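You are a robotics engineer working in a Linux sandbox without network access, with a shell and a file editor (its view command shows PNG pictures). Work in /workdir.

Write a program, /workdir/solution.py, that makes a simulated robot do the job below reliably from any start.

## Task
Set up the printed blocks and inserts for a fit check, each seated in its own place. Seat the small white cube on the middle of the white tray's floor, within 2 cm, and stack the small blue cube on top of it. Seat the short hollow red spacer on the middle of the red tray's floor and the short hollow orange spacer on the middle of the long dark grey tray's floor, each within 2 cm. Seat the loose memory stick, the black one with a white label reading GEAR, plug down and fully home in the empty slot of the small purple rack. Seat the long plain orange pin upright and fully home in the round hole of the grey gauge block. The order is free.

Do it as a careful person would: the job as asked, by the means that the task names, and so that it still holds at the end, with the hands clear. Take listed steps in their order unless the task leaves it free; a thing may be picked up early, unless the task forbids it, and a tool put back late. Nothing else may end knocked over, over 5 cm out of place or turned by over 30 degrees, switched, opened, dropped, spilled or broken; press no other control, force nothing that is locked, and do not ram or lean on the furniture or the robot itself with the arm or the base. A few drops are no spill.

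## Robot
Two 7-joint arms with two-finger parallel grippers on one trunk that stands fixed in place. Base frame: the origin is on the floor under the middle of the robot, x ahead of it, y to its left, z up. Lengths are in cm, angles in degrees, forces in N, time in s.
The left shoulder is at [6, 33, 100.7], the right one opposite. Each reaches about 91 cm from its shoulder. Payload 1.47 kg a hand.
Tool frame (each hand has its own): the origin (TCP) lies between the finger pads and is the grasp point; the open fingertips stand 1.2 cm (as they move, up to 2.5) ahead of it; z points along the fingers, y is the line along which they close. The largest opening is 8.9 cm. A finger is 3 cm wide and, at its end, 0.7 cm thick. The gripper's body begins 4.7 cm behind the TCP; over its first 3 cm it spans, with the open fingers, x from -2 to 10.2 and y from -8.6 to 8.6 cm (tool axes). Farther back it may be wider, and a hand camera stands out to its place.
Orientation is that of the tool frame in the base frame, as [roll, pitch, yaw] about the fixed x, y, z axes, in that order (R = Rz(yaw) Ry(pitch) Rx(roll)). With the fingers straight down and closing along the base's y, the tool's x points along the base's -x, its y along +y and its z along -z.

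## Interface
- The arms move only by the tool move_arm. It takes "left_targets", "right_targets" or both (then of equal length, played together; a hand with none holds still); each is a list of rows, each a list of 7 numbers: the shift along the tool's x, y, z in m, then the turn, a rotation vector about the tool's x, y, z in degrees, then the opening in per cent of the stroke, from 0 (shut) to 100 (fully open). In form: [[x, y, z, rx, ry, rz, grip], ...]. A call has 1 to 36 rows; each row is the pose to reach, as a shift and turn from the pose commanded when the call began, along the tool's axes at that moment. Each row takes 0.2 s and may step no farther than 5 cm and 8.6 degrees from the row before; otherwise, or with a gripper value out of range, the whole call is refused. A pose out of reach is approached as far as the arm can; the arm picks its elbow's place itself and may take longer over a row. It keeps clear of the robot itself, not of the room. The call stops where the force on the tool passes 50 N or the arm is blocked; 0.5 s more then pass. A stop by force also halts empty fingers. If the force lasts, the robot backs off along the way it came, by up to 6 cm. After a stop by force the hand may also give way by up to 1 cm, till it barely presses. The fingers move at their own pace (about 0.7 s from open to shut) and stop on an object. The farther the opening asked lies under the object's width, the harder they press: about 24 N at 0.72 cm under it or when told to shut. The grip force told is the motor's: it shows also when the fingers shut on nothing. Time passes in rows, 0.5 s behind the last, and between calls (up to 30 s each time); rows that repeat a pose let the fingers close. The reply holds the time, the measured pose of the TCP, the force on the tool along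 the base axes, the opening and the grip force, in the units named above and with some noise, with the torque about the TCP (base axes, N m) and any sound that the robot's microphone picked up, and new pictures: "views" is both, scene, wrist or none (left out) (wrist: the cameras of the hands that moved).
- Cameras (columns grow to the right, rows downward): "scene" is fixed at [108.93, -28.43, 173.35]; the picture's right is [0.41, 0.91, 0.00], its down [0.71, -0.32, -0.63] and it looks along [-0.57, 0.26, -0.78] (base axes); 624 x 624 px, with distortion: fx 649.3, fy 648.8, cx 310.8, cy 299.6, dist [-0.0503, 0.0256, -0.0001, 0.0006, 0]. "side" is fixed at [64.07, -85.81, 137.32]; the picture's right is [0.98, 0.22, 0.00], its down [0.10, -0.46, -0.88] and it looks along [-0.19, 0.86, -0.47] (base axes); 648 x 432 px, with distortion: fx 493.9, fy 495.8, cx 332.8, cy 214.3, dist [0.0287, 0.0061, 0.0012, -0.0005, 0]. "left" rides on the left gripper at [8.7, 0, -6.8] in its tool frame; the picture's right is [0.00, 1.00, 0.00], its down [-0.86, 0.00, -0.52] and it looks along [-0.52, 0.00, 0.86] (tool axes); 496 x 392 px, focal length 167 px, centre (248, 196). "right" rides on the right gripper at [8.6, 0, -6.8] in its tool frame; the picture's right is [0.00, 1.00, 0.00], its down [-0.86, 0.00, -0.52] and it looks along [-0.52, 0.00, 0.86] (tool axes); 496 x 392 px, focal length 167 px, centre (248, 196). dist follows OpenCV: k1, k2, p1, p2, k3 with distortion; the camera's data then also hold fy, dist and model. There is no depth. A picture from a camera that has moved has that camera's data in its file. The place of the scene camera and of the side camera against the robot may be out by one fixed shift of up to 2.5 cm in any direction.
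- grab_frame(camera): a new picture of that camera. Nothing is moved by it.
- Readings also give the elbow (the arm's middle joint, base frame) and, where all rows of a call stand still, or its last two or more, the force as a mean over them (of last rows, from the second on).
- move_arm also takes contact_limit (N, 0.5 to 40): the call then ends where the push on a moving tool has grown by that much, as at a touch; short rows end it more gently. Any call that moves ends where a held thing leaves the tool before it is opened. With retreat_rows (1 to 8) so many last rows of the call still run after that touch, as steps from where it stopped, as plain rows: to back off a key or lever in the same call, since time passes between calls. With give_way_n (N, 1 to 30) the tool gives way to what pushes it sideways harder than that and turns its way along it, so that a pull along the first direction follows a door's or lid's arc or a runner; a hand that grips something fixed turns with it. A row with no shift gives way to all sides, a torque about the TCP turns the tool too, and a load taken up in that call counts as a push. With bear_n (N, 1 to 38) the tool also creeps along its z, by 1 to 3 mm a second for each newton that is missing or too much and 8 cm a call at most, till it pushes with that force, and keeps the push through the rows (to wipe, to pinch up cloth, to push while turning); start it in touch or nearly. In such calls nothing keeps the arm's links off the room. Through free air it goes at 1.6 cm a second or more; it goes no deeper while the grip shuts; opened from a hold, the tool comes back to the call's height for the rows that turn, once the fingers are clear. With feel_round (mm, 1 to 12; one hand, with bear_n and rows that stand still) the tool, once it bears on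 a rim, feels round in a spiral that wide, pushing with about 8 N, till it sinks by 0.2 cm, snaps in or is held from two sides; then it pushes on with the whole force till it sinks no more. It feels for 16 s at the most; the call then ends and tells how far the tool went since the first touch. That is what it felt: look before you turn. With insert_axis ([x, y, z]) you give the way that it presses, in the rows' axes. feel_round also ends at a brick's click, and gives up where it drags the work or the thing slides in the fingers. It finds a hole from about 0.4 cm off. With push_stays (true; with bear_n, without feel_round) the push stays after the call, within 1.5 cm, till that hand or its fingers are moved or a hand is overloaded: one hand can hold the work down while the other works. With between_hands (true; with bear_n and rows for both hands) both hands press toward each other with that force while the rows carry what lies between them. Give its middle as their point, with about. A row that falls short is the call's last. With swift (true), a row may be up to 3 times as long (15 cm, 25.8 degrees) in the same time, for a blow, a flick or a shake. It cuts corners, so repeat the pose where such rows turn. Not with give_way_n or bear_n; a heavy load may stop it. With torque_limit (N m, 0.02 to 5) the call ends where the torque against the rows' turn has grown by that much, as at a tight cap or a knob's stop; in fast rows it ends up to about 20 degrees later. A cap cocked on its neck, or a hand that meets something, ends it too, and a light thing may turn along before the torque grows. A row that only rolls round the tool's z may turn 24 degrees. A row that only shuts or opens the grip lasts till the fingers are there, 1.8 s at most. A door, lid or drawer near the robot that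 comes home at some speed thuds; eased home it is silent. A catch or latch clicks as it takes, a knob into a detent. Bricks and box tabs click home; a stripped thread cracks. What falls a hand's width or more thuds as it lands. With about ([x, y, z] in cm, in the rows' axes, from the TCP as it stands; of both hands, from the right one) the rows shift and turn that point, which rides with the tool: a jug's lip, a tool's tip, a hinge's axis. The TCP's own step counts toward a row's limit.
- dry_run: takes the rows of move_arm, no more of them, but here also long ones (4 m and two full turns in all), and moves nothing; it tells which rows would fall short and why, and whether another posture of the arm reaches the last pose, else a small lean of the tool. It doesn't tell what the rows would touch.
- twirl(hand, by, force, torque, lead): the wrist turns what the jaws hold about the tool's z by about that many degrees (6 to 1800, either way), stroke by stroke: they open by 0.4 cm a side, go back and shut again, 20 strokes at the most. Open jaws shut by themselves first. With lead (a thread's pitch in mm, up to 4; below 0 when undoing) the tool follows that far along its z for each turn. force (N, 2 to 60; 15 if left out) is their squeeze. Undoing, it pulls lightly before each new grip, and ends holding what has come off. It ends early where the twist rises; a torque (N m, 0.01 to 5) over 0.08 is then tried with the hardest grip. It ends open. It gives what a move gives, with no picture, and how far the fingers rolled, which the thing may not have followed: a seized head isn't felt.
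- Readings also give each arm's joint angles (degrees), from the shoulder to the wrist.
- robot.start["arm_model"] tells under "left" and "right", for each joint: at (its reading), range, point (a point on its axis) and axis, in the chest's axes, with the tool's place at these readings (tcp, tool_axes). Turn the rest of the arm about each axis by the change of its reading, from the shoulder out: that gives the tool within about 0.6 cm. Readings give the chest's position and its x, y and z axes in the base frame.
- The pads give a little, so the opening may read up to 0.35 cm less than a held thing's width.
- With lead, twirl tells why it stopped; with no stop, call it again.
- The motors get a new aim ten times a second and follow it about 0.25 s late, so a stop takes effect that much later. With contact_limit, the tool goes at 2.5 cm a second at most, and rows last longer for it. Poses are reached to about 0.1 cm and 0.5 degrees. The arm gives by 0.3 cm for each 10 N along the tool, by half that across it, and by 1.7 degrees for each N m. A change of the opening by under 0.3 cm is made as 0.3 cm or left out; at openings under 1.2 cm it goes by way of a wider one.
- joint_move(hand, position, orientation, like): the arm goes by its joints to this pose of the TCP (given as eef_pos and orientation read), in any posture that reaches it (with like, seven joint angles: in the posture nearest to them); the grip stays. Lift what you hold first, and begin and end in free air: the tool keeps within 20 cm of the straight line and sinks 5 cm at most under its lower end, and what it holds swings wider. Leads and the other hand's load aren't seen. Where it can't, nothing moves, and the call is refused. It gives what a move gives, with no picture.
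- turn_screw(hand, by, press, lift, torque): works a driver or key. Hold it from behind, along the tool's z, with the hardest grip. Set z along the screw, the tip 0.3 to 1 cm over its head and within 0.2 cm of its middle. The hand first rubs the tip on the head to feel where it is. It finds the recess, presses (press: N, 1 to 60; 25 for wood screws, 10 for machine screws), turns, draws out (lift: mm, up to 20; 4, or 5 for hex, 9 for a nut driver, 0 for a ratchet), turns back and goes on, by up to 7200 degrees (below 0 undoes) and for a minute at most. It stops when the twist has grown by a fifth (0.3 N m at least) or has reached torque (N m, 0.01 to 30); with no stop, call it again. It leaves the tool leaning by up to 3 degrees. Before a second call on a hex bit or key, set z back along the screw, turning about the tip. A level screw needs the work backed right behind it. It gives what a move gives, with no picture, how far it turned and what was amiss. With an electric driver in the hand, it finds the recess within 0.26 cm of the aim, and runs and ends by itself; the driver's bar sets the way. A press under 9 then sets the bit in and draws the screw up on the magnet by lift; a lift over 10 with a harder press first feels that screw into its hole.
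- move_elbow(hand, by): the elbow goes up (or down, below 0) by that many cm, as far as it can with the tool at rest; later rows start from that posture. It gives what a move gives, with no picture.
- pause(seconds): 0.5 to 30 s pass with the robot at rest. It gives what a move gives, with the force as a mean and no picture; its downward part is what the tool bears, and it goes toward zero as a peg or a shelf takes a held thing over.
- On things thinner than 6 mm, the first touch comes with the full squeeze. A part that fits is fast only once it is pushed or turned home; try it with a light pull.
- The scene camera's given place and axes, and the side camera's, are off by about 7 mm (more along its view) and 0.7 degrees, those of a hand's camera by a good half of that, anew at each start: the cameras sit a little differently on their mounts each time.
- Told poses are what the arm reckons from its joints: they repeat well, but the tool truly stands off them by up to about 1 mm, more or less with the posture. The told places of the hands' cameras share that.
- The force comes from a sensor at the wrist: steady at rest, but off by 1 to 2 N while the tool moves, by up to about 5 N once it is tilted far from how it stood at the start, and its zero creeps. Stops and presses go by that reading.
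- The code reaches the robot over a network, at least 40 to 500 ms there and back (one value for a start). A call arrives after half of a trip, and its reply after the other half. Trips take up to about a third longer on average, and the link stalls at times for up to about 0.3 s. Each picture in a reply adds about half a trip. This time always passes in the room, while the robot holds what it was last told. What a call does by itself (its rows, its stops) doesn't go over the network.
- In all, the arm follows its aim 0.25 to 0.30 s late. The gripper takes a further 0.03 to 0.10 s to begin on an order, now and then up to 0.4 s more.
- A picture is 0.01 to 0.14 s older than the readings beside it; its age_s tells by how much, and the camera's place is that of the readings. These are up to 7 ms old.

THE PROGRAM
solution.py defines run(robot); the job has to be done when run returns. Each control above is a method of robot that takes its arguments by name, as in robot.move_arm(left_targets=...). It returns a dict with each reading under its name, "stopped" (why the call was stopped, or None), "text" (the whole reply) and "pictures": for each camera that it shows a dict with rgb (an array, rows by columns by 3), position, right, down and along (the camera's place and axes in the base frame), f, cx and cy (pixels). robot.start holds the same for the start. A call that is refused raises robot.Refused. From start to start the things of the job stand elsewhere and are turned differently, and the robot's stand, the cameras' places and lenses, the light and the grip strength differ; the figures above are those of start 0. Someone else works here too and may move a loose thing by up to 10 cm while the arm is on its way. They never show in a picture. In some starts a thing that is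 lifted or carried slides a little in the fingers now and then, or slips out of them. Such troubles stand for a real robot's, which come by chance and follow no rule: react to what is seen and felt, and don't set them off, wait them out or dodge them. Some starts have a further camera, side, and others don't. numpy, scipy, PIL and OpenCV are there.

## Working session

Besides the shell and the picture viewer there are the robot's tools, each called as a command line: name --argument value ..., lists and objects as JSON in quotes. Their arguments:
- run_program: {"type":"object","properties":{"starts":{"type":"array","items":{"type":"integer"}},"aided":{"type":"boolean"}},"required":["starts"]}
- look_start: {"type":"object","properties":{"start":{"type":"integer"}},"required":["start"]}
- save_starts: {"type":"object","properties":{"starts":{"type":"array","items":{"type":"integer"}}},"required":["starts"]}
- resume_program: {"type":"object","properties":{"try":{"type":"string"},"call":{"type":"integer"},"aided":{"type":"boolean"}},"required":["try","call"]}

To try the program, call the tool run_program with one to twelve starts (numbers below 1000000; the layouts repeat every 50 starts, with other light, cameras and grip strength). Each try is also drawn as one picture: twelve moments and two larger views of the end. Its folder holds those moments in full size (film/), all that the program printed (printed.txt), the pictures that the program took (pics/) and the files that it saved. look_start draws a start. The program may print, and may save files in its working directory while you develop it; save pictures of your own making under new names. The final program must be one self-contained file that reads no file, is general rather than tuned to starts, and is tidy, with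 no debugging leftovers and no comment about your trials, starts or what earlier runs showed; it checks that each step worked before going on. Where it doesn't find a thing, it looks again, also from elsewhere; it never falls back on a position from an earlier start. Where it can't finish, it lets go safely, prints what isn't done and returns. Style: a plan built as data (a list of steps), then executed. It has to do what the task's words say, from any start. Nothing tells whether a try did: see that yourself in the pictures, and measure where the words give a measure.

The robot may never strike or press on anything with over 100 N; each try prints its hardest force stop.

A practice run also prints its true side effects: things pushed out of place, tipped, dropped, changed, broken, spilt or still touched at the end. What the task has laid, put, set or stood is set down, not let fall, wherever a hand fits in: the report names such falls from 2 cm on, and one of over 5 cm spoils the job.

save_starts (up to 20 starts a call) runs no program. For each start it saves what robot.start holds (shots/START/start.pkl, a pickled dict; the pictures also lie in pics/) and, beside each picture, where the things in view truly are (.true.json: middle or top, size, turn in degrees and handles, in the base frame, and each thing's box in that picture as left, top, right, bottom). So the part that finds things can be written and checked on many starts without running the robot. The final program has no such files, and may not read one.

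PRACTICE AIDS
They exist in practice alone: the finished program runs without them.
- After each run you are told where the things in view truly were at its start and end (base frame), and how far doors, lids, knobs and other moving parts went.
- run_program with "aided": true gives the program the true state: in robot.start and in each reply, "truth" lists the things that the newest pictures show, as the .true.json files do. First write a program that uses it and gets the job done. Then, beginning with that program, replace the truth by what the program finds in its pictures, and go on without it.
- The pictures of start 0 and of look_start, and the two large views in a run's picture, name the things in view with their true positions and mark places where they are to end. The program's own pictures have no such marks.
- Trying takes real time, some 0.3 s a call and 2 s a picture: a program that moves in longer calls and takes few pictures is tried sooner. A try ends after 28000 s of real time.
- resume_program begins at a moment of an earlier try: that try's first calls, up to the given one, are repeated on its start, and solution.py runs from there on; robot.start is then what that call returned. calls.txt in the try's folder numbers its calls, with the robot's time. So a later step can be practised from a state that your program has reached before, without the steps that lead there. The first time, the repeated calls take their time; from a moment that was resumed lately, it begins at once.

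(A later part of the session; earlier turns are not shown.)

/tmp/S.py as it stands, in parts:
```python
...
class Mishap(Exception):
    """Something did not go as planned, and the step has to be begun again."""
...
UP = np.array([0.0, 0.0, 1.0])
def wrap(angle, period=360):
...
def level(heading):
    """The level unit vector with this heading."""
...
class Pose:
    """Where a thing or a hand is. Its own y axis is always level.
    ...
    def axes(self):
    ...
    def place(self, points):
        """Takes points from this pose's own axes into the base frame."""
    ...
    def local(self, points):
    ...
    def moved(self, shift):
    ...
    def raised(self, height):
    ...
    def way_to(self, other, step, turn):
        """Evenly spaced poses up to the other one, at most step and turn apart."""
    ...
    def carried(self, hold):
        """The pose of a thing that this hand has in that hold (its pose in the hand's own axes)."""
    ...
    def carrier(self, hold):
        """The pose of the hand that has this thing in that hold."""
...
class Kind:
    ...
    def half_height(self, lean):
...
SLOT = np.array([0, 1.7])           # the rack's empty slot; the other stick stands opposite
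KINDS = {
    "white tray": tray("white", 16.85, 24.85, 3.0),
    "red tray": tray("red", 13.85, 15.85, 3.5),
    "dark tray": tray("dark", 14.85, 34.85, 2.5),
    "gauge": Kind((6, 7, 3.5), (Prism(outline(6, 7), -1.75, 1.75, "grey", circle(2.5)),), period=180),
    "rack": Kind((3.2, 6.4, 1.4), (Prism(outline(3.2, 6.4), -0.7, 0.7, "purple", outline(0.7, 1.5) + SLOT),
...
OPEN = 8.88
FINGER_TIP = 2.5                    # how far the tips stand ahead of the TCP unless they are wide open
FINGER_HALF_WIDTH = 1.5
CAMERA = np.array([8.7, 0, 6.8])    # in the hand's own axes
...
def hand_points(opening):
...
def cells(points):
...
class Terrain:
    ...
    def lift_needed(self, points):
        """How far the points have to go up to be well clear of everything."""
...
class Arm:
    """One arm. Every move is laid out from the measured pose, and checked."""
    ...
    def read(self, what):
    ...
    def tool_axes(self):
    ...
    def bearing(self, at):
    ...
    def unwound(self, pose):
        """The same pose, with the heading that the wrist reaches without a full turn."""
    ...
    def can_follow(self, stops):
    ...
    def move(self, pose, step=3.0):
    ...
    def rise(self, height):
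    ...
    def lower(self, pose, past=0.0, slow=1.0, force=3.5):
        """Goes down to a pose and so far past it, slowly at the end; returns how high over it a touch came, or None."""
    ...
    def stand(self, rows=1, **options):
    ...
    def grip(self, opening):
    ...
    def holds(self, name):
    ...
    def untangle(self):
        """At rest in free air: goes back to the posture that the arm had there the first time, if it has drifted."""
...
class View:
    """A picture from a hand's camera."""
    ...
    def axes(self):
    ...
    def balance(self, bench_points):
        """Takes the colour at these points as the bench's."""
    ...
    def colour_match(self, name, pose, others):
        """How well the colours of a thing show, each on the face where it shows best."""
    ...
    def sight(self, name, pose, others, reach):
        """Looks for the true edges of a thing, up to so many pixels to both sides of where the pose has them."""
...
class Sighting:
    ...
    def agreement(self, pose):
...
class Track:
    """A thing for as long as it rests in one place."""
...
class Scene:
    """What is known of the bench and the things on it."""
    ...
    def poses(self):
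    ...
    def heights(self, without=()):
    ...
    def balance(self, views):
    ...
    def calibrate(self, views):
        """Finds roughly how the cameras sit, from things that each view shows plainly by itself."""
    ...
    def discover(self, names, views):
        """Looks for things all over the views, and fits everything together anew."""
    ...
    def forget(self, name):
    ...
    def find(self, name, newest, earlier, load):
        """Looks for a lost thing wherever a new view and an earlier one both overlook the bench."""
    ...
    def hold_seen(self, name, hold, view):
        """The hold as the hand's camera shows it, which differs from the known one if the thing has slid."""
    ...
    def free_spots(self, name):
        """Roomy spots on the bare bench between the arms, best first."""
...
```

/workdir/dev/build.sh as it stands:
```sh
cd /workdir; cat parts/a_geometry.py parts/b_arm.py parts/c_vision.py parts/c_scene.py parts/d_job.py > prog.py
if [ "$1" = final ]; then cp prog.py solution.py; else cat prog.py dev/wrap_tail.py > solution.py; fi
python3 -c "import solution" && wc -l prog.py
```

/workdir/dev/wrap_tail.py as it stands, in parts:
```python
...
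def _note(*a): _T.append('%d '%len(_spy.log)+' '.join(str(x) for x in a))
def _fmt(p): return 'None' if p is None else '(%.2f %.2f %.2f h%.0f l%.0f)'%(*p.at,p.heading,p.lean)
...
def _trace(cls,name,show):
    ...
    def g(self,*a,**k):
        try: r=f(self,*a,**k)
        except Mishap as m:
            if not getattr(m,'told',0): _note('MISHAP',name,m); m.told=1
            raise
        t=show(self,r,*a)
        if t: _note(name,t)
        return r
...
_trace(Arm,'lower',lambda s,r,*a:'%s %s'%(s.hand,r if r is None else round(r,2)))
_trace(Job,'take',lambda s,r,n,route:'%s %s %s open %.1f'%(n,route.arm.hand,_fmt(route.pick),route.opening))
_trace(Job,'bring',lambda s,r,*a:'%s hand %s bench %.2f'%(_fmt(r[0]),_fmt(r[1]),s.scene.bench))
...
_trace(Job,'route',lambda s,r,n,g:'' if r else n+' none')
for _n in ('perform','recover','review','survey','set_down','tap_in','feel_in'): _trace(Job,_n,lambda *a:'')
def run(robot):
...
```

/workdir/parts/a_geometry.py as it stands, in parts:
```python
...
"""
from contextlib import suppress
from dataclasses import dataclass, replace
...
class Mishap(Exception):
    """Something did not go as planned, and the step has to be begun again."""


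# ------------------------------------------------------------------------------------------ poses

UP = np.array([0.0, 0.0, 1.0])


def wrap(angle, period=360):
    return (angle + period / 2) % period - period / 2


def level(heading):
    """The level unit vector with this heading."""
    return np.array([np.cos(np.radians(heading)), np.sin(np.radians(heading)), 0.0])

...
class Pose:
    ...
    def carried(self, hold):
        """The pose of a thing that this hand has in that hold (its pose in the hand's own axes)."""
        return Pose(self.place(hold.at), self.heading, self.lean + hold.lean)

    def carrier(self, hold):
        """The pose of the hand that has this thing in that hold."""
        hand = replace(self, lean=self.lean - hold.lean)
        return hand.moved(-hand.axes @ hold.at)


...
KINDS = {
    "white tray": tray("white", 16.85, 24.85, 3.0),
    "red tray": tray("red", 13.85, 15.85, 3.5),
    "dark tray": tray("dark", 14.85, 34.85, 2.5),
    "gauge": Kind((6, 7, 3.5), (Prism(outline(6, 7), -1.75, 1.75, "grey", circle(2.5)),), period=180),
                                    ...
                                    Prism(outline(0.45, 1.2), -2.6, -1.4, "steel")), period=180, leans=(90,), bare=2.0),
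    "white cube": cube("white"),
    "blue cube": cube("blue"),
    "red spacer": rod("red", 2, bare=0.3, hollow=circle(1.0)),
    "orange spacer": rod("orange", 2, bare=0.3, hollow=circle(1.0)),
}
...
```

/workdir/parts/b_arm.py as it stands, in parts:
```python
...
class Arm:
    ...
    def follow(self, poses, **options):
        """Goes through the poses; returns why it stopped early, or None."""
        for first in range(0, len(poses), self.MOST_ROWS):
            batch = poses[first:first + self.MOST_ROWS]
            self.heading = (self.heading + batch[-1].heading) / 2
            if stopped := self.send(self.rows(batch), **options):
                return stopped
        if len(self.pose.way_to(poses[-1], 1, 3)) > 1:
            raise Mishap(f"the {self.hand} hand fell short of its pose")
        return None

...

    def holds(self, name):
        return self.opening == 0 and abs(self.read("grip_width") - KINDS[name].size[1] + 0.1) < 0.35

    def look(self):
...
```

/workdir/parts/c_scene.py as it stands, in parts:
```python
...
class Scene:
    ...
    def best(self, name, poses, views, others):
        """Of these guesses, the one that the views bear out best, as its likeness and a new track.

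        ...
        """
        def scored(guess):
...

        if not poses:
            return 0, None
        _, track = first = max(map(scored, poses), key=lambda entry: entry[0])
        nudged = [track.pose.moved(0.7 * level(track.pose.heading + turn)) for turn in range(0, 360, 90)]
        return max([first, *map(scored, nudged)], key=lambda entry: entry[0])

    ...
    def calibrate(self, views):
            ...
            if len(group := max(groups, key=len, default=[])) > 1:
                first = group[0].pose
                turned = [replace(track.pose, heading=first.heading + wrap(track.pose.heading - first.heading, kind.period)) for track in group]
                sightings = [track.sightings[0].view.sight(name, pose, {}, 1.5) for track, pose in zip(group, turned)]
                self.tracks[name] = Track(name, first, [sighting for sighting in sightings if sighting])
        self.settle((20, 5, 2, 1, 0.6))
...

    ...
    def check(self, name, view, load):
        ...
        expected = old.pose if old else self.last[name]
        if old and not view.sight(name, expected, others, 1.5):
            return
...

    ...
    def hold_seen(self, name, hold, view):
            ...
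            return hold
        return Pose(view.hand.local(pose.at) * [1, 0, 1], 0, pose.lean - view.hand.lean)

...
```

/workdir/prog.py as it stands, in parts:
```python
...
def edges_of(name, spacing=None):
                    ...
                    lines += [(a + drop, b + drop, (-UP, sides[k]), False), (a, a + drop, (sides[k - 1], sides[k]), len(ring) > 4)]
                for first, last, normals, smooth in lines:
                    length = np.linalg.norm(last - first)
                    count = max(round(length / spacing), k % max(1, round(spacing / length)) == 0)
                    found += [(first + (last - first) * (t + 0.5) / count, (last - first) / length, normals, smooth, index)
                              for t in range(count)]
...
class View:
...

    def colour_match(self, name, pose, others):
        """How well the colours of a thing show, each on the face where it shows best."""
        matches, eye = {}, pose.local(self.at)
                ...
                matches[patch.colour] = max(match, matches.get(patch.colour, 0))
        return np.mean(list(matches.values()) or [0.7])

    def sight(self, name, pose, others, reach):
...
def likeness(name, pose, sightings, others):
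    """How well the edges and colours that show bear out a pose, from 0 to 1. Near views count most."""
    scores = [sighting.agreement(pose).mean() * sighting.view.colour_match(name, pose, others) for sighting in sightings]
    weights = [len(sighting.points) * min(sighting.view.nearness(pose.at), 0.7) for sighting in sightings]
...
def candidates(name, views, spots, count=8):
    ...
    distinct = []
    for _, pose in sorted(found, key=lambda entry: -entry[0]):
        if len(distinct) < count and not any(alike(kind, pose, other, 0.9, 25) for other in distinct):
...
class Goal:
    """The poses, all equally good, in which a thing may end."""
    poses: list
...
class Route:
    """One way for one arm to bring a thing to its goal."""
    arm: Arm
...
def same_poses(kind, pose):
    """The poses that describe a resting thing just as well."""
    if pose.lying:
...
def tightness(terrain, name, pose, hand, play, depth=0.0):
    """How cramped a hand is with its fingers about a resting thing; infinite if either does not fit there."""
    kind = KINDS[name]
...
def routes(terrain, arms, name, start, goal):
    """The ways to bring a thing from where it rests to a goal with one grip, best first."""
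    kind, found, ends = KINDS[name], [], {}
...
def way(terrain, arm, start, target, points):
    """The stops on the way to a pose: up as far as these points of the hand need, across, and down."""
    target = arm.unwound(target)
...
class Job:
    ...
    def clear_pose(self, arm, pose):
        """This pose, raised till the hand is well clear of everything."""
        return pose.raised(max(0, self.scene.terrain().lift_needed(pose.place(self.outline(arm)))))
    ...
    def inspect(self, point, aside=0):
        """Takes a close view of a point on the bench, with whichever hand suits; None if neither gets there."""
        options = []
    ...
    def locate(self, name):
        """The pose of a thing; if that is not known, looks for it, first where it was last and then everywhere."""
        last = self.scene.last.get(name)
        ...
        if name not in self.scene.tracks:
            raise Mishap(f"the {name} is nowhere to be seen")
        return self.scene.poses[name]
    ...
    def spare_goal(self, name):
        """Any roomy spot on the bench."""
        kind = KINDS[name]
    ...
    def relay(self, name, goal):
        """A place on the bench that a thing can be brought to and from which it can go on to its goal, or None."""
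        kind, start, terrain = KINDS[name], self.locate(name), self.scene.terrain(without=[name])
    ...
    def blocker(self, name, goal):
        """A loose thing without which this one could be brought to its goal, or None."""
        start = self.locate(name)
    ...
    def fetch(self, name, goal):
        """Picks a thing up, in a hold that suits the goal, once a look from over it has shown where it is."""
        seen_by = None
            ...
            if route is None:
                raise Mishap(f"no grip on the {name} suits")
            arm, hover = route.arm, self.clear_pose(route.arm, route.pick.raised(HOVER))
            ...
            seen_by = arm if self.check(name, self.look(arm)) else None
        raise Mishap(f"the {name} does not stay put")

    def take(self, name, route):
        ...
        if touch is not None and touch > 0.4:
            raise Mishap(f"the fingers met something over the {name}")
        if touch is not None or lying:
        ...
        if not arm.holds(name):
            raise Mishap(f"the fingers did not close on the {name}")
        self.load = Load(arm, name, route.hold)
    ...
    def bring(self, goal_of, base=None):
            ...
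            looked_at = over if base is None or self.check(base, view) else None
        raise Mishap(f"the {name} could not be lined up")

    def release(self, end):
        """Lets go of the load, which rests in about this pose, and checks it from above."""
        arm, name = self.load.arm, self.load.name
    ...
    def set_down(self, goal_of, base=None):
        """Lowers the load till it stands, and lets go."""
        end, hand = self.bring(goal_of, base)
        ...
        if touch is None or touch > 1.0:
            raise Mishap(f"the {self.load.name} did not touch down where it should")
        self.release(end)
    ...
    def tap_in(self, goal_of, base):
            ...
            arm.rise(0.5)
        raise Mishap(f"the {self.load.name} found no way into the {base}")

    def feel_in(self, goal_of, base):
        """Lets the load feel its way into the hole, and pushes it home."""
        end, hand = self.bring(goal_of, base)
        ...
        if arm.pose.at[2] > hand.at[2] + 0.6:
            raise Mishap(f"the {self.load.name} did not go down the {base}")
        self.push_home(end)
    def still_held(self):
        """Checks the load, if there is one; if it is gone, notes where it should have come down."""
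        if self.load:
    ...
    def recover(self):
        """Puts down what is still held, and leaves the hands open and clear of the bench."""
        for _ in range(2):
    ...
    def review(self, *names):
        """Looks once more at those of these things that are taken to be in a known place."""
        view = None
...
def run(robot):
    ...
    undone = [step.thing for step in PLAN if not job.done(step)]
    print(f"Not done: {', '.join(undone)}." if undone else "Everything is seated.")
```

```bash
cd /workdir && rm -rf parts_v2 && cp -r parts parts_v2 && python3 - <<'EOF'
import re
def sub(path, old, new, count=1):
    s=open(path).read()
    assert s.count(old)>=1, (path, old)
    if count==1: assert s.count(old)==1, (path, old, s.count(old))
    open(path,'w').write(s.replace(old,new))
A,B,V,S,J=['parts/'+n+'.py' for n in ('a_geometry','b_arm','c_vision','c_scene','d_job')]

# geometry: holds may be twisted
sub(A,"Pose(self.place(hold.at), self.heading, self.lean + hold.lean)","Pose(self.place(hold.at), self.heading + hold.heading, self.lean + hold.lean)")
sub(A,"hand = replace(self, lean=self.lean - hold.lean)","hand = Pose(self.at, self.heading - hold.heading, self.lean - hold.lean)")
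sub(A,"from contextlib import suppress","from contextlib import contextmanager, suppress")
sub(A,'''    """Something did not go as planned, and the step has to be begun again."""
''','''    """Something did not go as planned, and the step has to be begun again."""


@contextmanager
def reported(what):
    """Tells of a failure of any kind, and lets the job go on."""
    try:
        yield
    except Exception as failure:
        print(f"{what}: {failure}")


def first(entry):
    return entry[0]
''')

# arm
sub(B,'''    def holds(self, name):
        return self.opening == 0 and abs(self.read("grip_width") - KINDS[name].size[1] + 0.1) < 0.35
''','''    def holds(self, width):
        return self.opening == 0 and abs(self.read("grip_width") - width + 0.1) < 0.35

    def is_over(self, pose):
        return len(self.pose.way_to(pose.raised(self.pose.at[2] - pose.at[2]), 2.5, 10)) == 1
''')
sub(B,'''        for first in range(0, len(poses), self.MOST_ROWS):
            batch = poses[first:first + self.MOST_ROWS]''','''        for begin in range(0, len(poses), self.MOST_ROWS):
            batch = poses[begin:begin + self.MOST_ROWS]''')

# vision
sub(V,'''    def colour_match(self, name, pose, others):
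        """How well the colours of a thing show, each on the face where it shows best."""''','''    def colour_matches(self, name, pose, others):
        """How well each colour of a thing shows on the face where it shows best; empty if all faces are hidden."""''')
sub(V,"        return np.mean(list(matches.values()) or [0.7])\n","        return list(matches.values())\n")
sub(V,"scores = [sighting.agreement(pose).mean() * sighting.view.colour_match(name, pose, others) for sighting in sightings]",
      "scores = [sighting.agreement(pose).mean() * np.mean(sighting.view.colour_matches(name, pose, others) or [0.7])\n              for sighting in sightings]")
sub(V,'''                for first, last, normals, smooth in lines:
                    length = np.linalg.norm(last - first)
                    count = max(round(length / spacing), k % max(1, round(spacing / length)) == 0)
                    found += [(first + (last - first) * (t + 0.5) / count, (last - first) / length, normals, smooth, index)''',
'''                for begin, end, normals, smooth in lines:
                    length = np.linalg.norm(end - begin)
                    count = max(round(length / spacing), k % max(1, round(spacing / length)) == 0)
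                    found += [(begin + (end - begin) * (t + 0.5) / count, (end - begin) / length, normals, smooth, index)''')
sub(V,"sorted(found, key=lambda entry: -entry[0])","sorted(found, key=first, reverse=True)")

# scene
sub(S,'''        _, track = first = max(map(scored, poses), key=lambda entry: entry[0])''','''        _, track = leader = max(map(scored, poses), key=first)''')
sub(S,"return max([first, *map(scored, nudged)], key=lambda entry: entry[0])","return max([leader, *map(scored, nudged)], key=first)")
sub(S,'''                first = group[0].pose
                turned = [replace(track.pose, heading=first.heading + wrap(track.pose.heading - first.heading, kind.period)) for track in group]''',
'''                pose = group[0].pose
                turned = [replace(track.pose, heading=pose.heading + wrap(track.pose.heading - pose.heading, kind.period)) for track in group]''')
sub(S,"sightings = [track.sightings[0].view.sight(name, pose, {}, 1.5) for track, pose in zip(group, turned)]","sightings = [track.sightings[0].view.sight(name, own, {}, 1.5) for track, own in zip(group, turned)]")
sub(S,"Track(name, first, [sighting","Track(name, pose, [sighting")
sub(S,"        if old and not view.sight(name, expected, others, 1.5):","        if old and not (view.sight(name, expected, others, 1.5) and view.colour_matches(name, expected, others)):")
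sub(S,"return Pose(view.hand.local(pose.at) * [1, 0, 1], 0, pose.lean - view.hand.lean)","return Pose(view.hand.local(pose.at) * [1, 0, 1], hold.heading, pose.lean - view.hand.lean)")
EOF
cat > parts/d_job.py <<'EOF'
# --------------------------------------------------------------------------------------- planning

HOVER = 7.0                         # a hand looks from this high over where it takes a thing
SKIM = 0.2                          # the fingers stay this far over what a lying thing rests on
PLAYS = (1.1, 0.7, 0.3)             # gaps to choose from between each finger and the thing
SHIFTS = (0, -0.6, 0.6, -1.1, 1.1)  # and how far the fingers may stand off its middle where it is cramped
ANY_HEADING = tuple(range(0, 360, 15))


@dataclass(frozen=True)
class Goal:
    """The poses, all equally good, in which a thing may end."""
    poses: list
    depth: float = 0.0              # how far it then is down a hole


@dataclass(frozen=True)
class Load:
    """A thing in a hand."""
    name: str
    hold: Pose

    @cached_property
    def corners(self):
        return self.hold.place(KINDS[self.name].corners)

    @cached_property
    def width(self):
        return round(float(np.ptp(self.corners[:, 1])), 1)

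    @property
    def outline(self):
        return np.vstack([hand_points(self.width), self.corners])


@dataclass(frozen=True)
class Route:
    """One way for one arm to bring a thing to its goal."""
    arm: "Arm"
    load: Load
    play: float
    pick: Pose                      # the hand's pose at the beginning
    leave: Pose                     # and at the end
    cost: float


def same_poses(kind, pose):
    """The poses that describe a resting thing just as well."""
    if pose.lying:
        return [pose, replace(pose, heading=pose.heading + 180, lean=-pose.lean if kind.period else pose.lean)]
    return [replace(pose, heading=pose.heading + turn) for turn in range(0, 360, kind.period or 15)]


@cache
def grips(name, resting, stand_up):
    """For each way to turn the hand to a thing that rests at this lean: its grips as cost, load and play, best first.

    A thing is stood up from a grip near its head. Any other may be taken askew or by its ends as a last resort.
    """
    kind, pose = KINDS[name], Pose(np.zeros(3), 0, resting)
    if stand_up:
        manners = [(0, lean) for lean in (45, 50, 55) if resting > 0]
    else:
        manners = [(0, lean) for lean in (0, 15, 30, 40)] + [(90 if pose.lying else 45, 0)]
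    groups = []
    for twist, lean in manners:
        sin, cos = np.sin(np.radians(lean)), np.cos(np.radians(lean))
        up = (SKIM if pose.lying else kind.bare) + FINGER_HALF_WIDTH * sin - kind.half_height(resting)
        ahead = kind.size[2] / 2 - kind.bare - FINGER_HALF_WIDTH * cos if stand_up else 1.1 * sin
        group = []
        for shift in SHIFTS[:1] if stand_up else SHIFTS:
            tips = Pose((ahead + shift * (1 - sin)) * level(twist) + up * UP, twist, lean)
            hand = tips.moved(FINGER_TIP * tips.axes[:, 2])
            load = Load(name, Pose(hand.local(pose.at), -twist, resting - lean))
            group += [(0.5 / play + 1.3 * abs(shift) + 2.5 * bool(twist), load, play) for play in PLAYS]
        groups.append(sorted(group, key=first))
    return groups


def tightness(terrain, load, pose, play, depth=0.0):
    """How cramped a hand is with its fingers about a resting thing; infinite if either does not fit there."""
    kind = KINDS[load.name]
    body = pose.raised(depth + 0.3).place(np.vstack([kind.corners * [0.6, 0.6, 1], [0, 0, -kind.size[2] / 2]]))
    room = terrain.room(pose.carrier(load.hold).place(hand_points(load.width + 2 * play)))
    return 0.6 / room if room and (body[:, 2] > terrain.heights[cells(body)]).all() else np.inf


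def roomiest(terrain, pose, group):
    """The grip of a group that is best among what stands round the thing."""
    best = np.inf, None, None
    for cost, load, play in group:
        if cost < best[0]:
            best = min(best, (cost + tightness(terrain, load, pose, play), load, play), key=first)
    return best


def endings(terrain, arm, load, goal):
    """The poses of a goal in which an arm can leave its load, with their costs, best first."""
    found = []
    for pose in goal.poses:
        hand = pose.carrier(load.hold)
        strain = max(arm.strain(hand), arm.strain(hand.raised(HOVER + goal.depth)))
        if strain < np.inf and abs(hand.lean) < 65:
            found.append((strain + tightness(terrain, load, pose, PLAYS[-1], goal.depth), pose))
    return sorted((entry for entry in found if entry[0] < np.inf), key=first)


def routes(terrain, arms, name, start, goal):
    """The ways to bring a thing from where it rests to a goal with one grip, best first."""
    stand_up = start.lying and not goal.poses[0].lying
    liked_lean = 50 if stand_up else 10 if goal.depth else 30
    best_endings = cache(lambda arm, load: endings(terrain, arm, load, goal)[:2])
    found = []
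    for pose in same_poses(KINDS[name], start):
        for group in grips(name, pose.lean, stand_up):
            tight, load, play = roomiest(terrain, pose, group)
            for arm in arms if load else ():
                pick, now = arm.unwound(pose.carrier(load.hold)), arm.pose
                detour = abs(pick.heading - now.heading) / 60 + abs(pick.lean - now.lean) / 30 + np.linalg.norm(pick.at - now.at) / 50
                cost = tight + max(arm.strain(pick), arm.strain(pick.raised(HOVER))) + abs(pick.lean - liked_lean) / 20 + min(detour, 0.8)
                if cost < np.inf:
                    found += [Route(arm, load, play, pick, end.carrier(load.hold), cost + more) for more, end in best_endings(arm, load)]
    return sorted(found, key=lambda route: route.cost)


def way(terrain, arm, start, target, points):
    """The stops on the way to a pose: up as far as these points of the hand need, across, and down."""
    target = arm.unwound(target)
    stops = [start, target]
    if any(arm.strain(pose) == np.inf for pose in start.way_to(target, 3, 8)):
        outward = [(pose.at - arm.shoulder) * [1, 1, 0] for pose in stops]
        stops[1:1] = [pose.moved(out * min(0, 48 / np.linalg.norm(out) - 1)) for pose, out in zip(stops, outward)]
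    passed = [start] + [pose for a, b in zip(stops, stops[1:]) for pose in a.way_to(b, 1.5, 5)]
    height = max(pose.at[2] + terrain.lift_needed(pose.place(points)) for pose in passed)
    stops = [start] + [pose.raised(max(0, height - pose.at[2])) for pose in stops] + [target]
    return [b for a, b in zip(stops, stops[1:]) if len(a.way_to(b, 0.1, 0.5)) > 1]


# ---------------------------------------------------------------------------------------- the job

# Where the hands look from at first: ahead, aside and over the bench, heading (the left hand's) and lean.
SURVEY = [(44, 32, 26, -90, 20), (36, 24, 26, 0, 35)]
# Where they look for a thing that is lost, once its last place has shown nothing.
SWEEP = [(x, y) for y in (0, -25, 25, -48, 48) for x in (42, 62)]
# Where a plug is tried, across and along the slot from where that was seen.
TAPS = sorted(((0.18 * i, 0.22 * j) for i in range(-3, 4) for j in range(-1, 2)), key=lambda tap: np.hypot(tap[0], 1.5 * tap[1]))


class Job:
    def __init__(self, robot):
        self.arms = [Arm(robot, "left"), Arm(robot, "right")]
        self.first_views = [View(arm) for arm in self.arms]
        self.scene = Scene(self.arms, self.first_views)
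        self.load = self.carrier = None     # what is being carried, and by which arm

    # Moving about

    def carries(self, arm):
        return self.load is not None and arm is self.carrier

    def outline(self, arm):
        return self.load.outline if self.carries(arm) else hand_points(arm.opening)

    def clear_pose(self, arm, pose):
        """This pose, raised till the hand is well clear of everything."""
        return pose.raised(max(0, self.scene.terrain().lift_needed(pose.place(self.outline(arm)))))

    def way(self, arm, target):
        return way(self.scene.terrain(), arm, arm.pose, target, self.outline(arm))

    def travel(self, arm, target):
        for stop in self.way(arm, target):
            arm.move(stop, step=1.5 if self.carries(arm) else 3.0)

    def park(self, arm):
        spot = Pose(arm.shoulder * [1, 1, 0] + [21, 19 * arm.side, self.scene.bench + 30], 0, 10)
        if np.linalg.norm(arm.pose.at - spot.at) > 3:
            self.travel(arm, spot)
            arm.untangle()

    def make_way_for(self, arm):
        for other in self.arms:
            if other is not arm:
                self.park(other)

    # Looking

    def look(self, arm):
        view = arm.look()
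        self.scene.balance([view])
        return view

    @property
    def in_hand(self):
        return {self.load.name: self.carrier.pose.carried(self.load.hold)} if self.load else {}

    def check(self, name, view):
        self.scene.check(name, view, self.in_hand)
        return name in self.scene.tracks

    def inspect(self, point, aside=0):
        """Takes a close view of a point on the bench, with whichever hand suits; None if neither gets there."""
        options = []
        for arm in self.arms:
            heading = arm.bearing(point)
            over = np.array([*point[:2], self.scene.bench + 23]) + aside * level(heading + 90)
            for lean, back in ((30, 3), (10, -3), (40, 10), (45, 20)):
                eye = Pose(over - back * level(heading), heading, lean)
                hand = self.clear_pose(arm, eye.moved(-eye.axes @ CAMERA))
                cost = arm.strain(hand) + abs(back - 3) / 5 + (hand.place(CAMERA)[2] - eye.at[2]) / 3
                options.append((cost + np.linalg.norm(hand.at - arm.pose.at) / 40, arm, hand))
        for cost, arm, hand in sorted(options, key=first):
            if cost < np.inf:
                self.make_way_for(arm)
                if arm.can_follow(self.way(arm, hand)):
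                    self.travel(arm, hand)
                    return self.look(arm)
        return None

    def survey(self):
        views = list(self.first_views)
        for ahead, aside, height, heading, lean in SURVEY:
            for arm in self.arms:
                arm.move(Pose(np.array([ahead, aside * arm.side, self.scene.bench + height]), heading * arm.side, lean))
                views.append(arm.look())
        self.scene.calibrate(views)
        self.scene.discover([name for name, kind in KINDS.items() if kind.bare is None], views)
        for name in ("gauge", "rack"):
            if name in self.scene.tracks and (view := self.inspect(self.scene.poses[name].at)):
                views.append(view)
        self.scene.discover([name for name in KINDS if name not in self.scene.tracks], views)

    def locate(self, name):
        """The pose of a thing; if that is not known, looks for it, first where it was last and then everywhere."""
        last = self.scene.last.get(name)
        lookouts = [(last.at, aside) for aside in (-7, 7, 0) if last] + [(point, 0) for point in SWEEP]
        views = []
        for point, aside in lookouts:
            if name not in self.scene.tracks and (view := self.inspect(point, aside)):
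                if views:
                    self.scene.find(name, view, views, self.in_hand)
                views.append(view)
        if name not in self.scene.tracks:
            raise Mishap(f"the {name} is nowhere to be seen")
        return self.scene.poses[name]

    def review(self, *names):
        """Looks once more at those of these things that are taken to be in a known place."""
        view = None
        for name in names:
            if pose := self.scene.poses.get(name):
                if view is None or np.linalg.norm((view.at - pose.at)[:2]) > 12:
                    view = self.inspect(pose.at, aside=6)
                if view:
                    self.check(name, view)

    # Choosing how to move a thing

    def route(self, name, goal):
        """The best route that its arm can really follow, or None. One that a hand is already over comes first."""
        start = self.locate(name)
        terrain, around = self.scene.terrain(without=[name]), self.scene.terrain()
        found = routes(terrain, self.arms, name, start, goal)
        for route in sorted(found, key=lambda route: not route.arm.is_over(route.pick))[:20]:
            arm = route.arm
            self.make_way_for(arm)
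            there = way(around, arm, arm.pose, route.pick.raised(HOVER), hand_points(OPEN))
            onward = way(terrain, arm, route.pick, route.leave, route.load.outline)
            if arm.can_follow([*there, route.pick, *onward]):
                return route
        return None

    def spare_goal(self, name):
        """Any roomy spot on the bench."""
        kind = KINDS[name]
        return Goal([Pose(spot + [0, 0, kind.half_height(kind.leans[0])], heading, kind.leans[0])
                     for spot in self.scene.free_spots(name) for heading in ANY_HEADING])

    def relay(self, name, goal):
        """A place on the bench that a thing can be brought to and from which it can go on to its goal, or None."""
        kind, start, terrain = KINDS[name], self.locate(name), self.scene.terrain(without=[name])
        rests = [(0, 0)] * (0 in kind.leans) + [(heading, 90) for heading in (-30, 0, 30)] * start.lying
        found = []
        for spot in self.scene.free_spots(name):
            for heading, lean in rests:
                rest = Pose(spot + [0, 0, kind.half_height(lean)], heading, lean)
                there = Goal(same_poses(kind, rest) if lean else [replace(rest, heading=turn) for turn in ANY_HEADING])
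                if (to := routes(terrain, self.arms, name, start, there)) and (on := routes(terrain, self.arms, name, rest, goal)):
                    found.append((to[0].cost + on[0].cost, there))
        return next((there for _, there in sorted(found, key=first)[:4] if self.route(name, there)), None)

    def blocker(self, name, goal):
        """A loose thing without which this one could be brought to its goal, or None."""
        start = self.locate(name)

        def possible(*without):
            return routes(self.scene.terrain(without), self.arms, name, start, goal)

        loose = [other for other in self.scene.tracks if other != name and KINDS[other].bare]
        return None if possible(name) else next((other for other in loose if possible(name, other)), None)

    def prepare(self, name, goal):
        """Sees to it that one grip will do: by a fresh posture, by way of a place on the bench, or by making room."""
        if self.route(name, goal):
            return
        for arm in self.arms:
            self.park(arm)
        if self.route(name, goal):
            return
        if there := self.relay(name, goal):
            self.fetch(name, there)
            self.set_down(lambda: there)
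        elif other := self.blocker(name, goal):
            aside = self.spare_goal(other)
            self.fetch(other, aside)
            self.set_down(lambda: aside)

    # Taking and leaving

    def fetch(self, name, goal):
        """Picks a thing up, in a hold that suits the goal, once a look from over it has shown where it is."""
        seen_by = None
        for _ in range(5):
            route = self.route(name, goal)
            if route is None:
                raise Mishap(f"no grip on the {name} suits")
            arm = route.arm
            if seen_by is arm and arm.is_over(route.pick):
                return self.take(route)
            self.travel(arm, self.clear_pose(arm, route.pick.raised(HOVER)))
            seen_by = arm if self.check(name, self.look(arm)) else None
        raise Mishap(f"the {name} does not stay put")

    def take(self, route):
        arm, name = route.arm, route.load.name
        lying = self.scene.poses[name].lying
        arm.opening = route.load.width + 2 * route.play
        arm.move(route.pick.raised(arm.pose.at[2] - route.pick.at[2]))
        self.scene.forget(name)
        touch = arm.lower(route.pick, past=SKIM + 0.4 if lying else 0)
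        if touch is not None and touch > 0.4:
            raise Mishap(f"the fingers met something over the {name}")
        if touch is not None or lying:
            arm.move(route.pick.raised(0 if touch is None else touch + SKIM))
        arm.grip(0)
        if not arm.holds(route.load.width):
            raise Mishap(f"the fingers did not close on the {name}")
        self.load, self.carrier = route.load, arm
        arm.rise(1.5)

    def check_grip(self):
        if not self.carrier.holds(self.load.width):
            raise Mishap(f"the {self.load.name} is no longer in the fingers")

    def ending(self, goal):
        """The pose in which the load is best left, and the hand's pose for that."""
        arm, hold = self.carrier, self.load.hold
        options = [(cost + min(abs(wrap(end.heading - hold.heading - arm.pose.heading)) / 30, 0.8), end)
                   for cost, end in endings(self.scene.terrain(), arm, self.load, goal)]
        self.make_way_for(arm)
        for _, end in sorted(options, key=first)[:8]:
            hand = arm.unwound(end.carrier(hold))
            if arm.can_follow([*self.way(arm, hand.raised(goal.depth + 2)), hand]):
                return end, hand
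        raise Mishap(f"the {self.load.name} cannot be left at its goal")

    def bring(self, goal_of, base=None):
        """Carries the load over its goal, checking its hold and its base there; returns its ending."""
        arm, name = self.carrier, self.load.name
        looked_at = None
        for _ in range(5):
            goal = goal_of()
            end, hand = self.ending(goal)
            over = hand.raised(goal.depth + 2)
            if looked_at and len(looked_at.way_to(over, 1.5, 10)) == 1:
                self.travel(arm, over)
                self.check_grip()
                return end, hand
            self.travel(arm, self.clear_pose(arm, over.moved(-3.5 * level(over.heading) * (over.lean > -10))))
            view = self.look(arm)
            self.check_grip()
            self.load = Load(name, self.scene.hold_seen(name, self.load.hold, view))
            looked_at = over if base is None or self.check(base, view) else None
        raise Mishap(f"the {name} could not be lined up")

    def release(self, end):
        """Lets go of the load, which rests in about this pose, and checks it from above."""
        arm, name = self.carrier, self.load.name
        self.check_grip()
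        self.scene.last[name] = replace(end, at=np.array([*self.in_hand[name].at[:2], end.at[2]]))
        arm.grip(self.load.width + 2 * PLAYS[-1])
        self.load = None
        arm.rise(HOVER)
        arm.grip(OPEN)
        self.check(name, self.look(arm))

    def set_down(self, goal_of, base=None):
        """Lowers the load till it stands, and lets go."""
        end, hand = self.bring(goal_of, base)
        touch = self.carrier.lower(hand, past=0.8)
        if touch is None or touch > 1.0:
            raise Mishap(f"the {self.load.name} did not touch down where it should")
        self.release(end)

    def push_home(self, end):
        self.carrier.lower(self.carrier.pose, past=0.6, force=8)
        self.release(end)

    def tap_in(self, goal_of, base):
        """Tries the slot with light taps, at the likeliest places first, till the load sinks past the rim."""
        end, hand = self.bring(goal_of, base)
        arm, depth = self.carrier, goal_of().depth
        rim = depth
        for across, along in TAPS[:5] + TAPS:
            aim = hand.moved(across * level(hand.heading) + along * level(hand.heading + 90))
            arm.move(aim.raised(arm.pose.at[2] - aim.at[2]))
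            touch = arm.lower(aim, past=0.6, slow=rim + 0.6)
            self.check_grip()
            if touch is None:
                break
            if touch < rim - depth / 2:
                return self.push_home(end)
            rim = max(rim, touch)
            arm.rise(depth + 0.4)
        raise Mishap(f"the {self.load.name} found no way into the {base}")

    def feel_in(self, goal_of, base):
        """Lets the load feel its way into the hole, and pushes it home."""
        end, hand = self.bring(goal_of, base)
        arm, depth = self.carrier, goal_of().depth
        touch = arm.lower(hand, past=0.6, slow=depth + 0.7)
        self.check_grip()
        if touch is not None and touch > 0.4:
            arm.stand(3, bear_n=10, feel_round=4, insert_axis=(-arm.tool_axes[2]).tolist())
        if arm.pose.at[2] > hand.at[2] + depth / 3:
            raise Mishap(f"the {self.load.name} did not go down the {base}")
        self.push_home(end)

    def still_held(self):
        """Checks the load, if there is one; if it is gone, notes where it should have come down."""
        if self.load:
            arm, name = self.carrier, self.load.name
            arm.stand(2)
            if not arm.holds(self.load.width):
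                lean = KINDS[name].leans[0]
                self.scene.last[name] = Pose(np.array([*arm.pose.at[:2], self.scene.bench + KINDS[name].half_height(lean)]), 0, lean)
                self.load = None
        return self.load is not None

    def recover(self):
        """Puts down what is still held, and leaves the hands open and clear of the bench."""
        for _ in range(2):
            if self.still_held():
                with reported("putting down"):
                    self.carrier.rise(4)
                    aside = self.spare_goal(self.load.name)
                    self.set_down(lambda: aside)
        if self.still_held():
            self.carrier.lower(self.carrier.pose.raised(self.scene.bench + FINGER_TIP - self.carrier.pose.at[2]))
            self.load = None
        for arm in self.arms:
            if arm.opening < OPEN:
                arm.grip(min(OPEN, max(arm.opening, float(arm.read("grip_width")) + 2 * PLAYS[-1])))
                arm.rise(max(0, self.scene.bench + 15 - arm.pose.at[2]))
                arm.grip(OPEN)

    # Steps

    def goal(self, step):
        base = self.locate(step.base)
        at = base.place(step.spot) + [0, 0, KINDS[step.thing].half_height(0) - step.depth]
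        return Goal([Pose(at, base.heading + turn) for turn in step.turns], step.depth)

    def done(self, step):
        if step.thing not in self.scene.tracks or step.base not in self.scene.tracks:
            return False
        pose = self.scene.poses[step.thing]
        miss = pose.at - self.goal(step).poses[0].at
        return np.hypot(*miss[:2]) < step.within and abs(miss[2]) < 0.3 and not pose.lying

    def perform(self, step):
        self.locate(step.thing)
        goal = self.goal(step)
        if self.done(step):
            return
        self.prepare(step.thing, goal)
        self.fetch(step.thing, goal)
        try:
            step.seat(self, lambda: self.goal(step), step.base)
        except Mishap:
            if not self.still_held():
                raise
            self.carrier.rise(step.depth + 2)
            step.seat(self, lambda: self.goal(step), step.base)

    def attempt(self, step):
        for _ in range(4):
            if self.done(step):
                return
            with reported(step.thing):
                self.perform(step)
                continue
            with reported("recovering"):
                self.recover()
                self.review(step.thing, step.base)


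@dataclass(frozen=True)
class Step:
    thing: str
    base: str                       # what it is to stand on or in
    spot: tuple                     # where on that, in the base's own axes
    seat: Callable
    within: float                   # how far off the spot it may be found to count as done
    depth: float = 0.0              # how far it goes down a hole there
    turns: tuple = ANY_HEADING      # the headings that it may have against its base


def tray_middle(name):
    return 0, 0, KINDS[name].parts[0].floor


PLAN = [
    Step("white cube", "white tray", tray_middle("white tray"), Job.set_down, within=1.2),
    Step("blue cube", "white cube", (0, 0, 1), Job.set_down, within=0.6),
    Step("red spacer", "red tray", tray_middle("red tray"), Job.set_down, within=1.2),
    Step("orange spacer", "dark tray", tray_middle("dark tray"), Job.set_down, within=1.2),
    Step("stick", "rack", (*SLOT, 0.7), Job.tap_in, within=0.8, depth=1.0, turns=(0, 180)),
    Step("pin", "gauge", (0, 0, 1.75), Job.feel_in, within=0.6, depth=3.0),
]


def run(robot):
    job = Job(robot)
    with reported("survey"):
        job.survey()
    for _ in range(3):
        for step in PLAN:
            if all(job.done(earlier) for earlier in PLAN if earlier.thing == step.base):
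                job.attempt(step)
        for step in reversed(PLAN):
            with reported("review"):
                job.review(step.thing, step.base)
        if all(job.done(step) for step in PLAN):
            break
    with reported("letting go"):
        job.recover()
    for arm in job.arms:
        with reported("parking"):
            job.park(arm)
    undone = [step.thing for step in PLAN if not job.done(step)]
    print(f"Not done: {', '.join(undone)}." if undone else "Everything is seated.")
EOF
sed -i 's/arm: "Arm"/arm: Arm/' parts/d_job.py
python3 - <<'EOF'
p='/workdir/dev/wrap_tail.py'
s=open(p).read()
s=s.replace("""        except Mishap as m:
            if not getattr(m,'told',0): _note('MISHAP',name,m); m.told=1
            raise""","""        except Exception as m:
            import traceback
            if not getattr(m,'told',0): _note('MISHAP',name,m if isinstance(m,Mishap) else 'BUG '+traceback.format_exc()); m.told=1
            raise""")
s=s.replace("""_trace(Job,'take',lambda s,r,n,route:'%s %s %s open %.1f'%(n,route.arm.hand,_fmt(route.pick),route.opening))""",
"""_trace(Job,'take',lambda s,r,route:'%s %s %s hold %s play %.1f'%(route.load.name,route.arm.hand,_fmt(route.pick),_fmt(route.load.hold),route.play))""")
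s=s.replace("'set_down','tap_in','feel_in')","'set_down','tap_in','feel_in','park')")
open(p,'w').write(s)
EOF
bash dev/build.sh; cat dev/rp.py /tmp/r1.py dev/judge.py
```

```text
1545 prog.py
"""replay(run_dir, upto, src=None) -> (module, job): runs the run's own program on its log until call `upto` has been answered and the next is asked."""
import sys,pickle,types,numpy as np,cv2
np.set_printoptions(precision=2,suppress=True,linewidth=220)
class Stop(BaseException): pass
class Refused(Exception): pass
class Fake:
    Refused=Refused
    def __init__(s,log,upto): s.log=log; s.start=log[0][2]; s.i=1; s.upto=upto
    def __getattr__(s,n):
        def g(**kw):
            if s.i>=min(s.upto+1,len(s.log)): raise Stop()
            name,_,r=s.log[s.i]
            if name!=n: print('diverged at',s.i,name,n); raise Stop()
            s.i+=1
            if isinstance(r,Exception): raise Refused(str(r))
            return r
        return g
def module(src):
    S=types.ModuleType('S'); sys.modules['S']=S
    code=open(src).read().split('# ---- development wrapper')[0]
    open('/tmp/S.py','w').write(code); exec(compile(code,'/tmp/S.py','exec'),S.__dict__); return S
def replay(run,upto=10**9,src=None,patch=None):
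    S=module(src or run+'/solution.py'); log=pickle.load(open(run+'/log.pkl','rb'))
    fake=Fake(log,upto); jobs=[]; init=S.Job.__init__
    def i2(self,robot): jobs.append(self); init(self,robot)
    S.Job.__init__=i2; S.VIEWS=[]; vinit=S.View.__init__
    def v2(self,arm,*a,**k): vinit(self,arm,*a,**k); self.call=fake.i-1; self.raw=arm.reading['pictures'][arm.hand]['rgb']; S.VIEWS.append(self)
    S.View.__init__=v2; S.fake=fake
    if patch: patch(S)
    try: S.run(fake)
    except Stop: pass
    except Exception as e: print('replay ended by',repr(e))
    return S,jobs[0],log
def draw(S,view,poses,names=None,sc=3,others=None):
    im=cv2.resize(np.ascontiguousarray(view.raw[:,:,::-1]).astype(np.uint8),None,fx=sc,fy=sc,interpolation=cv2.INTER_CUBIC)
    for n,p in poses.items():
        if names and n not in names: continue
        sg=view.sight(n,p,others if others is not None else poses,1.5)
        if not sg: continue
        px=view.project(p.place(sg.points))
        for q,a in zip(px,sg.agreement(p)): cv2.circle(im,tuple(np.int32(np.rint(((q+0.5)*sc-0.5)*16))),18,(0,int(255*a),int(255*(1-a))),-1,cv2.LINE_AA,4)
    return im
def crop(im,view,at,half,sc):
    u,v=np.int32((view.project(np.array(at))+0.5)*sc); im=cv2.copyMakeBorder(im,2000,2000,2000,2000,0)
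    u=np.clip(u,-1000,im.shape[1]-3000);v=np.clip(v,-1000,im.shape[0]-3000)
    return im[v+2000-half:v+2000+half,u+2000-half:u+2000+half].copy()
def fmt(p): return 'None' if p is None else '(%.2f %.2f %.2f h%.0f l%.0f)'%(*p.at,p.heading,p.lean)
import sys; sys.path.insert(0,'/workdir/dev')
from rp import *
from collections import Counter
S,job,log=replay('runs/010_start'+sys.argv[1],int(sys.argv[2]))
name=sys.argv[3]; step=[s for s in S.PLAN if s.thing==name][0]; goal=job.goal(step); sc=job.scene; start=sc.poses[name]; T=sc.terrain(without=[name])
print(fmt(start),fmt(goal.poses[0]))
for pick,hold in S.grasps(S.KINDS[name],start,start.lying):
    t=[S.tightness(T,name,start,pick,p) for p in S.PLAY]
    print(fmt(pick),'tight',np.array(t),'strain',np.array([a.strain(pick) for a in job.arms]),'ends',[len(S.endings(T,a,name,hold,goal)) for a in job.arms])
h=cv2.applyColorMap(np.uint8(np.clip((sc.heights()-sc.bench)*16,0,255)),cv2.COLORMAP_JET); cv2.imwrite('/tmp/m%s.png'%sys.argv[1],h[::-1,::-1][:380])
"""judge.py runs... : mishaps and oddities per run"""
import sys,re
for d in sys.argv[1:]:
    T=open(d+'/trace.txt').read().splitlines()
    odd=[l[:120] for l in T if re.search('MISHAP|REFUSED|Traceback|Error|none|relay|blocker|hold_seen| find |None n=0',l)]
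    print('==',d,T[-1],'taps',sum(' lower ' in l for l in T)); print('\n'.join('   '+l for l in odd[:14]),'...%d more'%(len(odd)-14) if len(odd)>14 else '') if odd else 0
```

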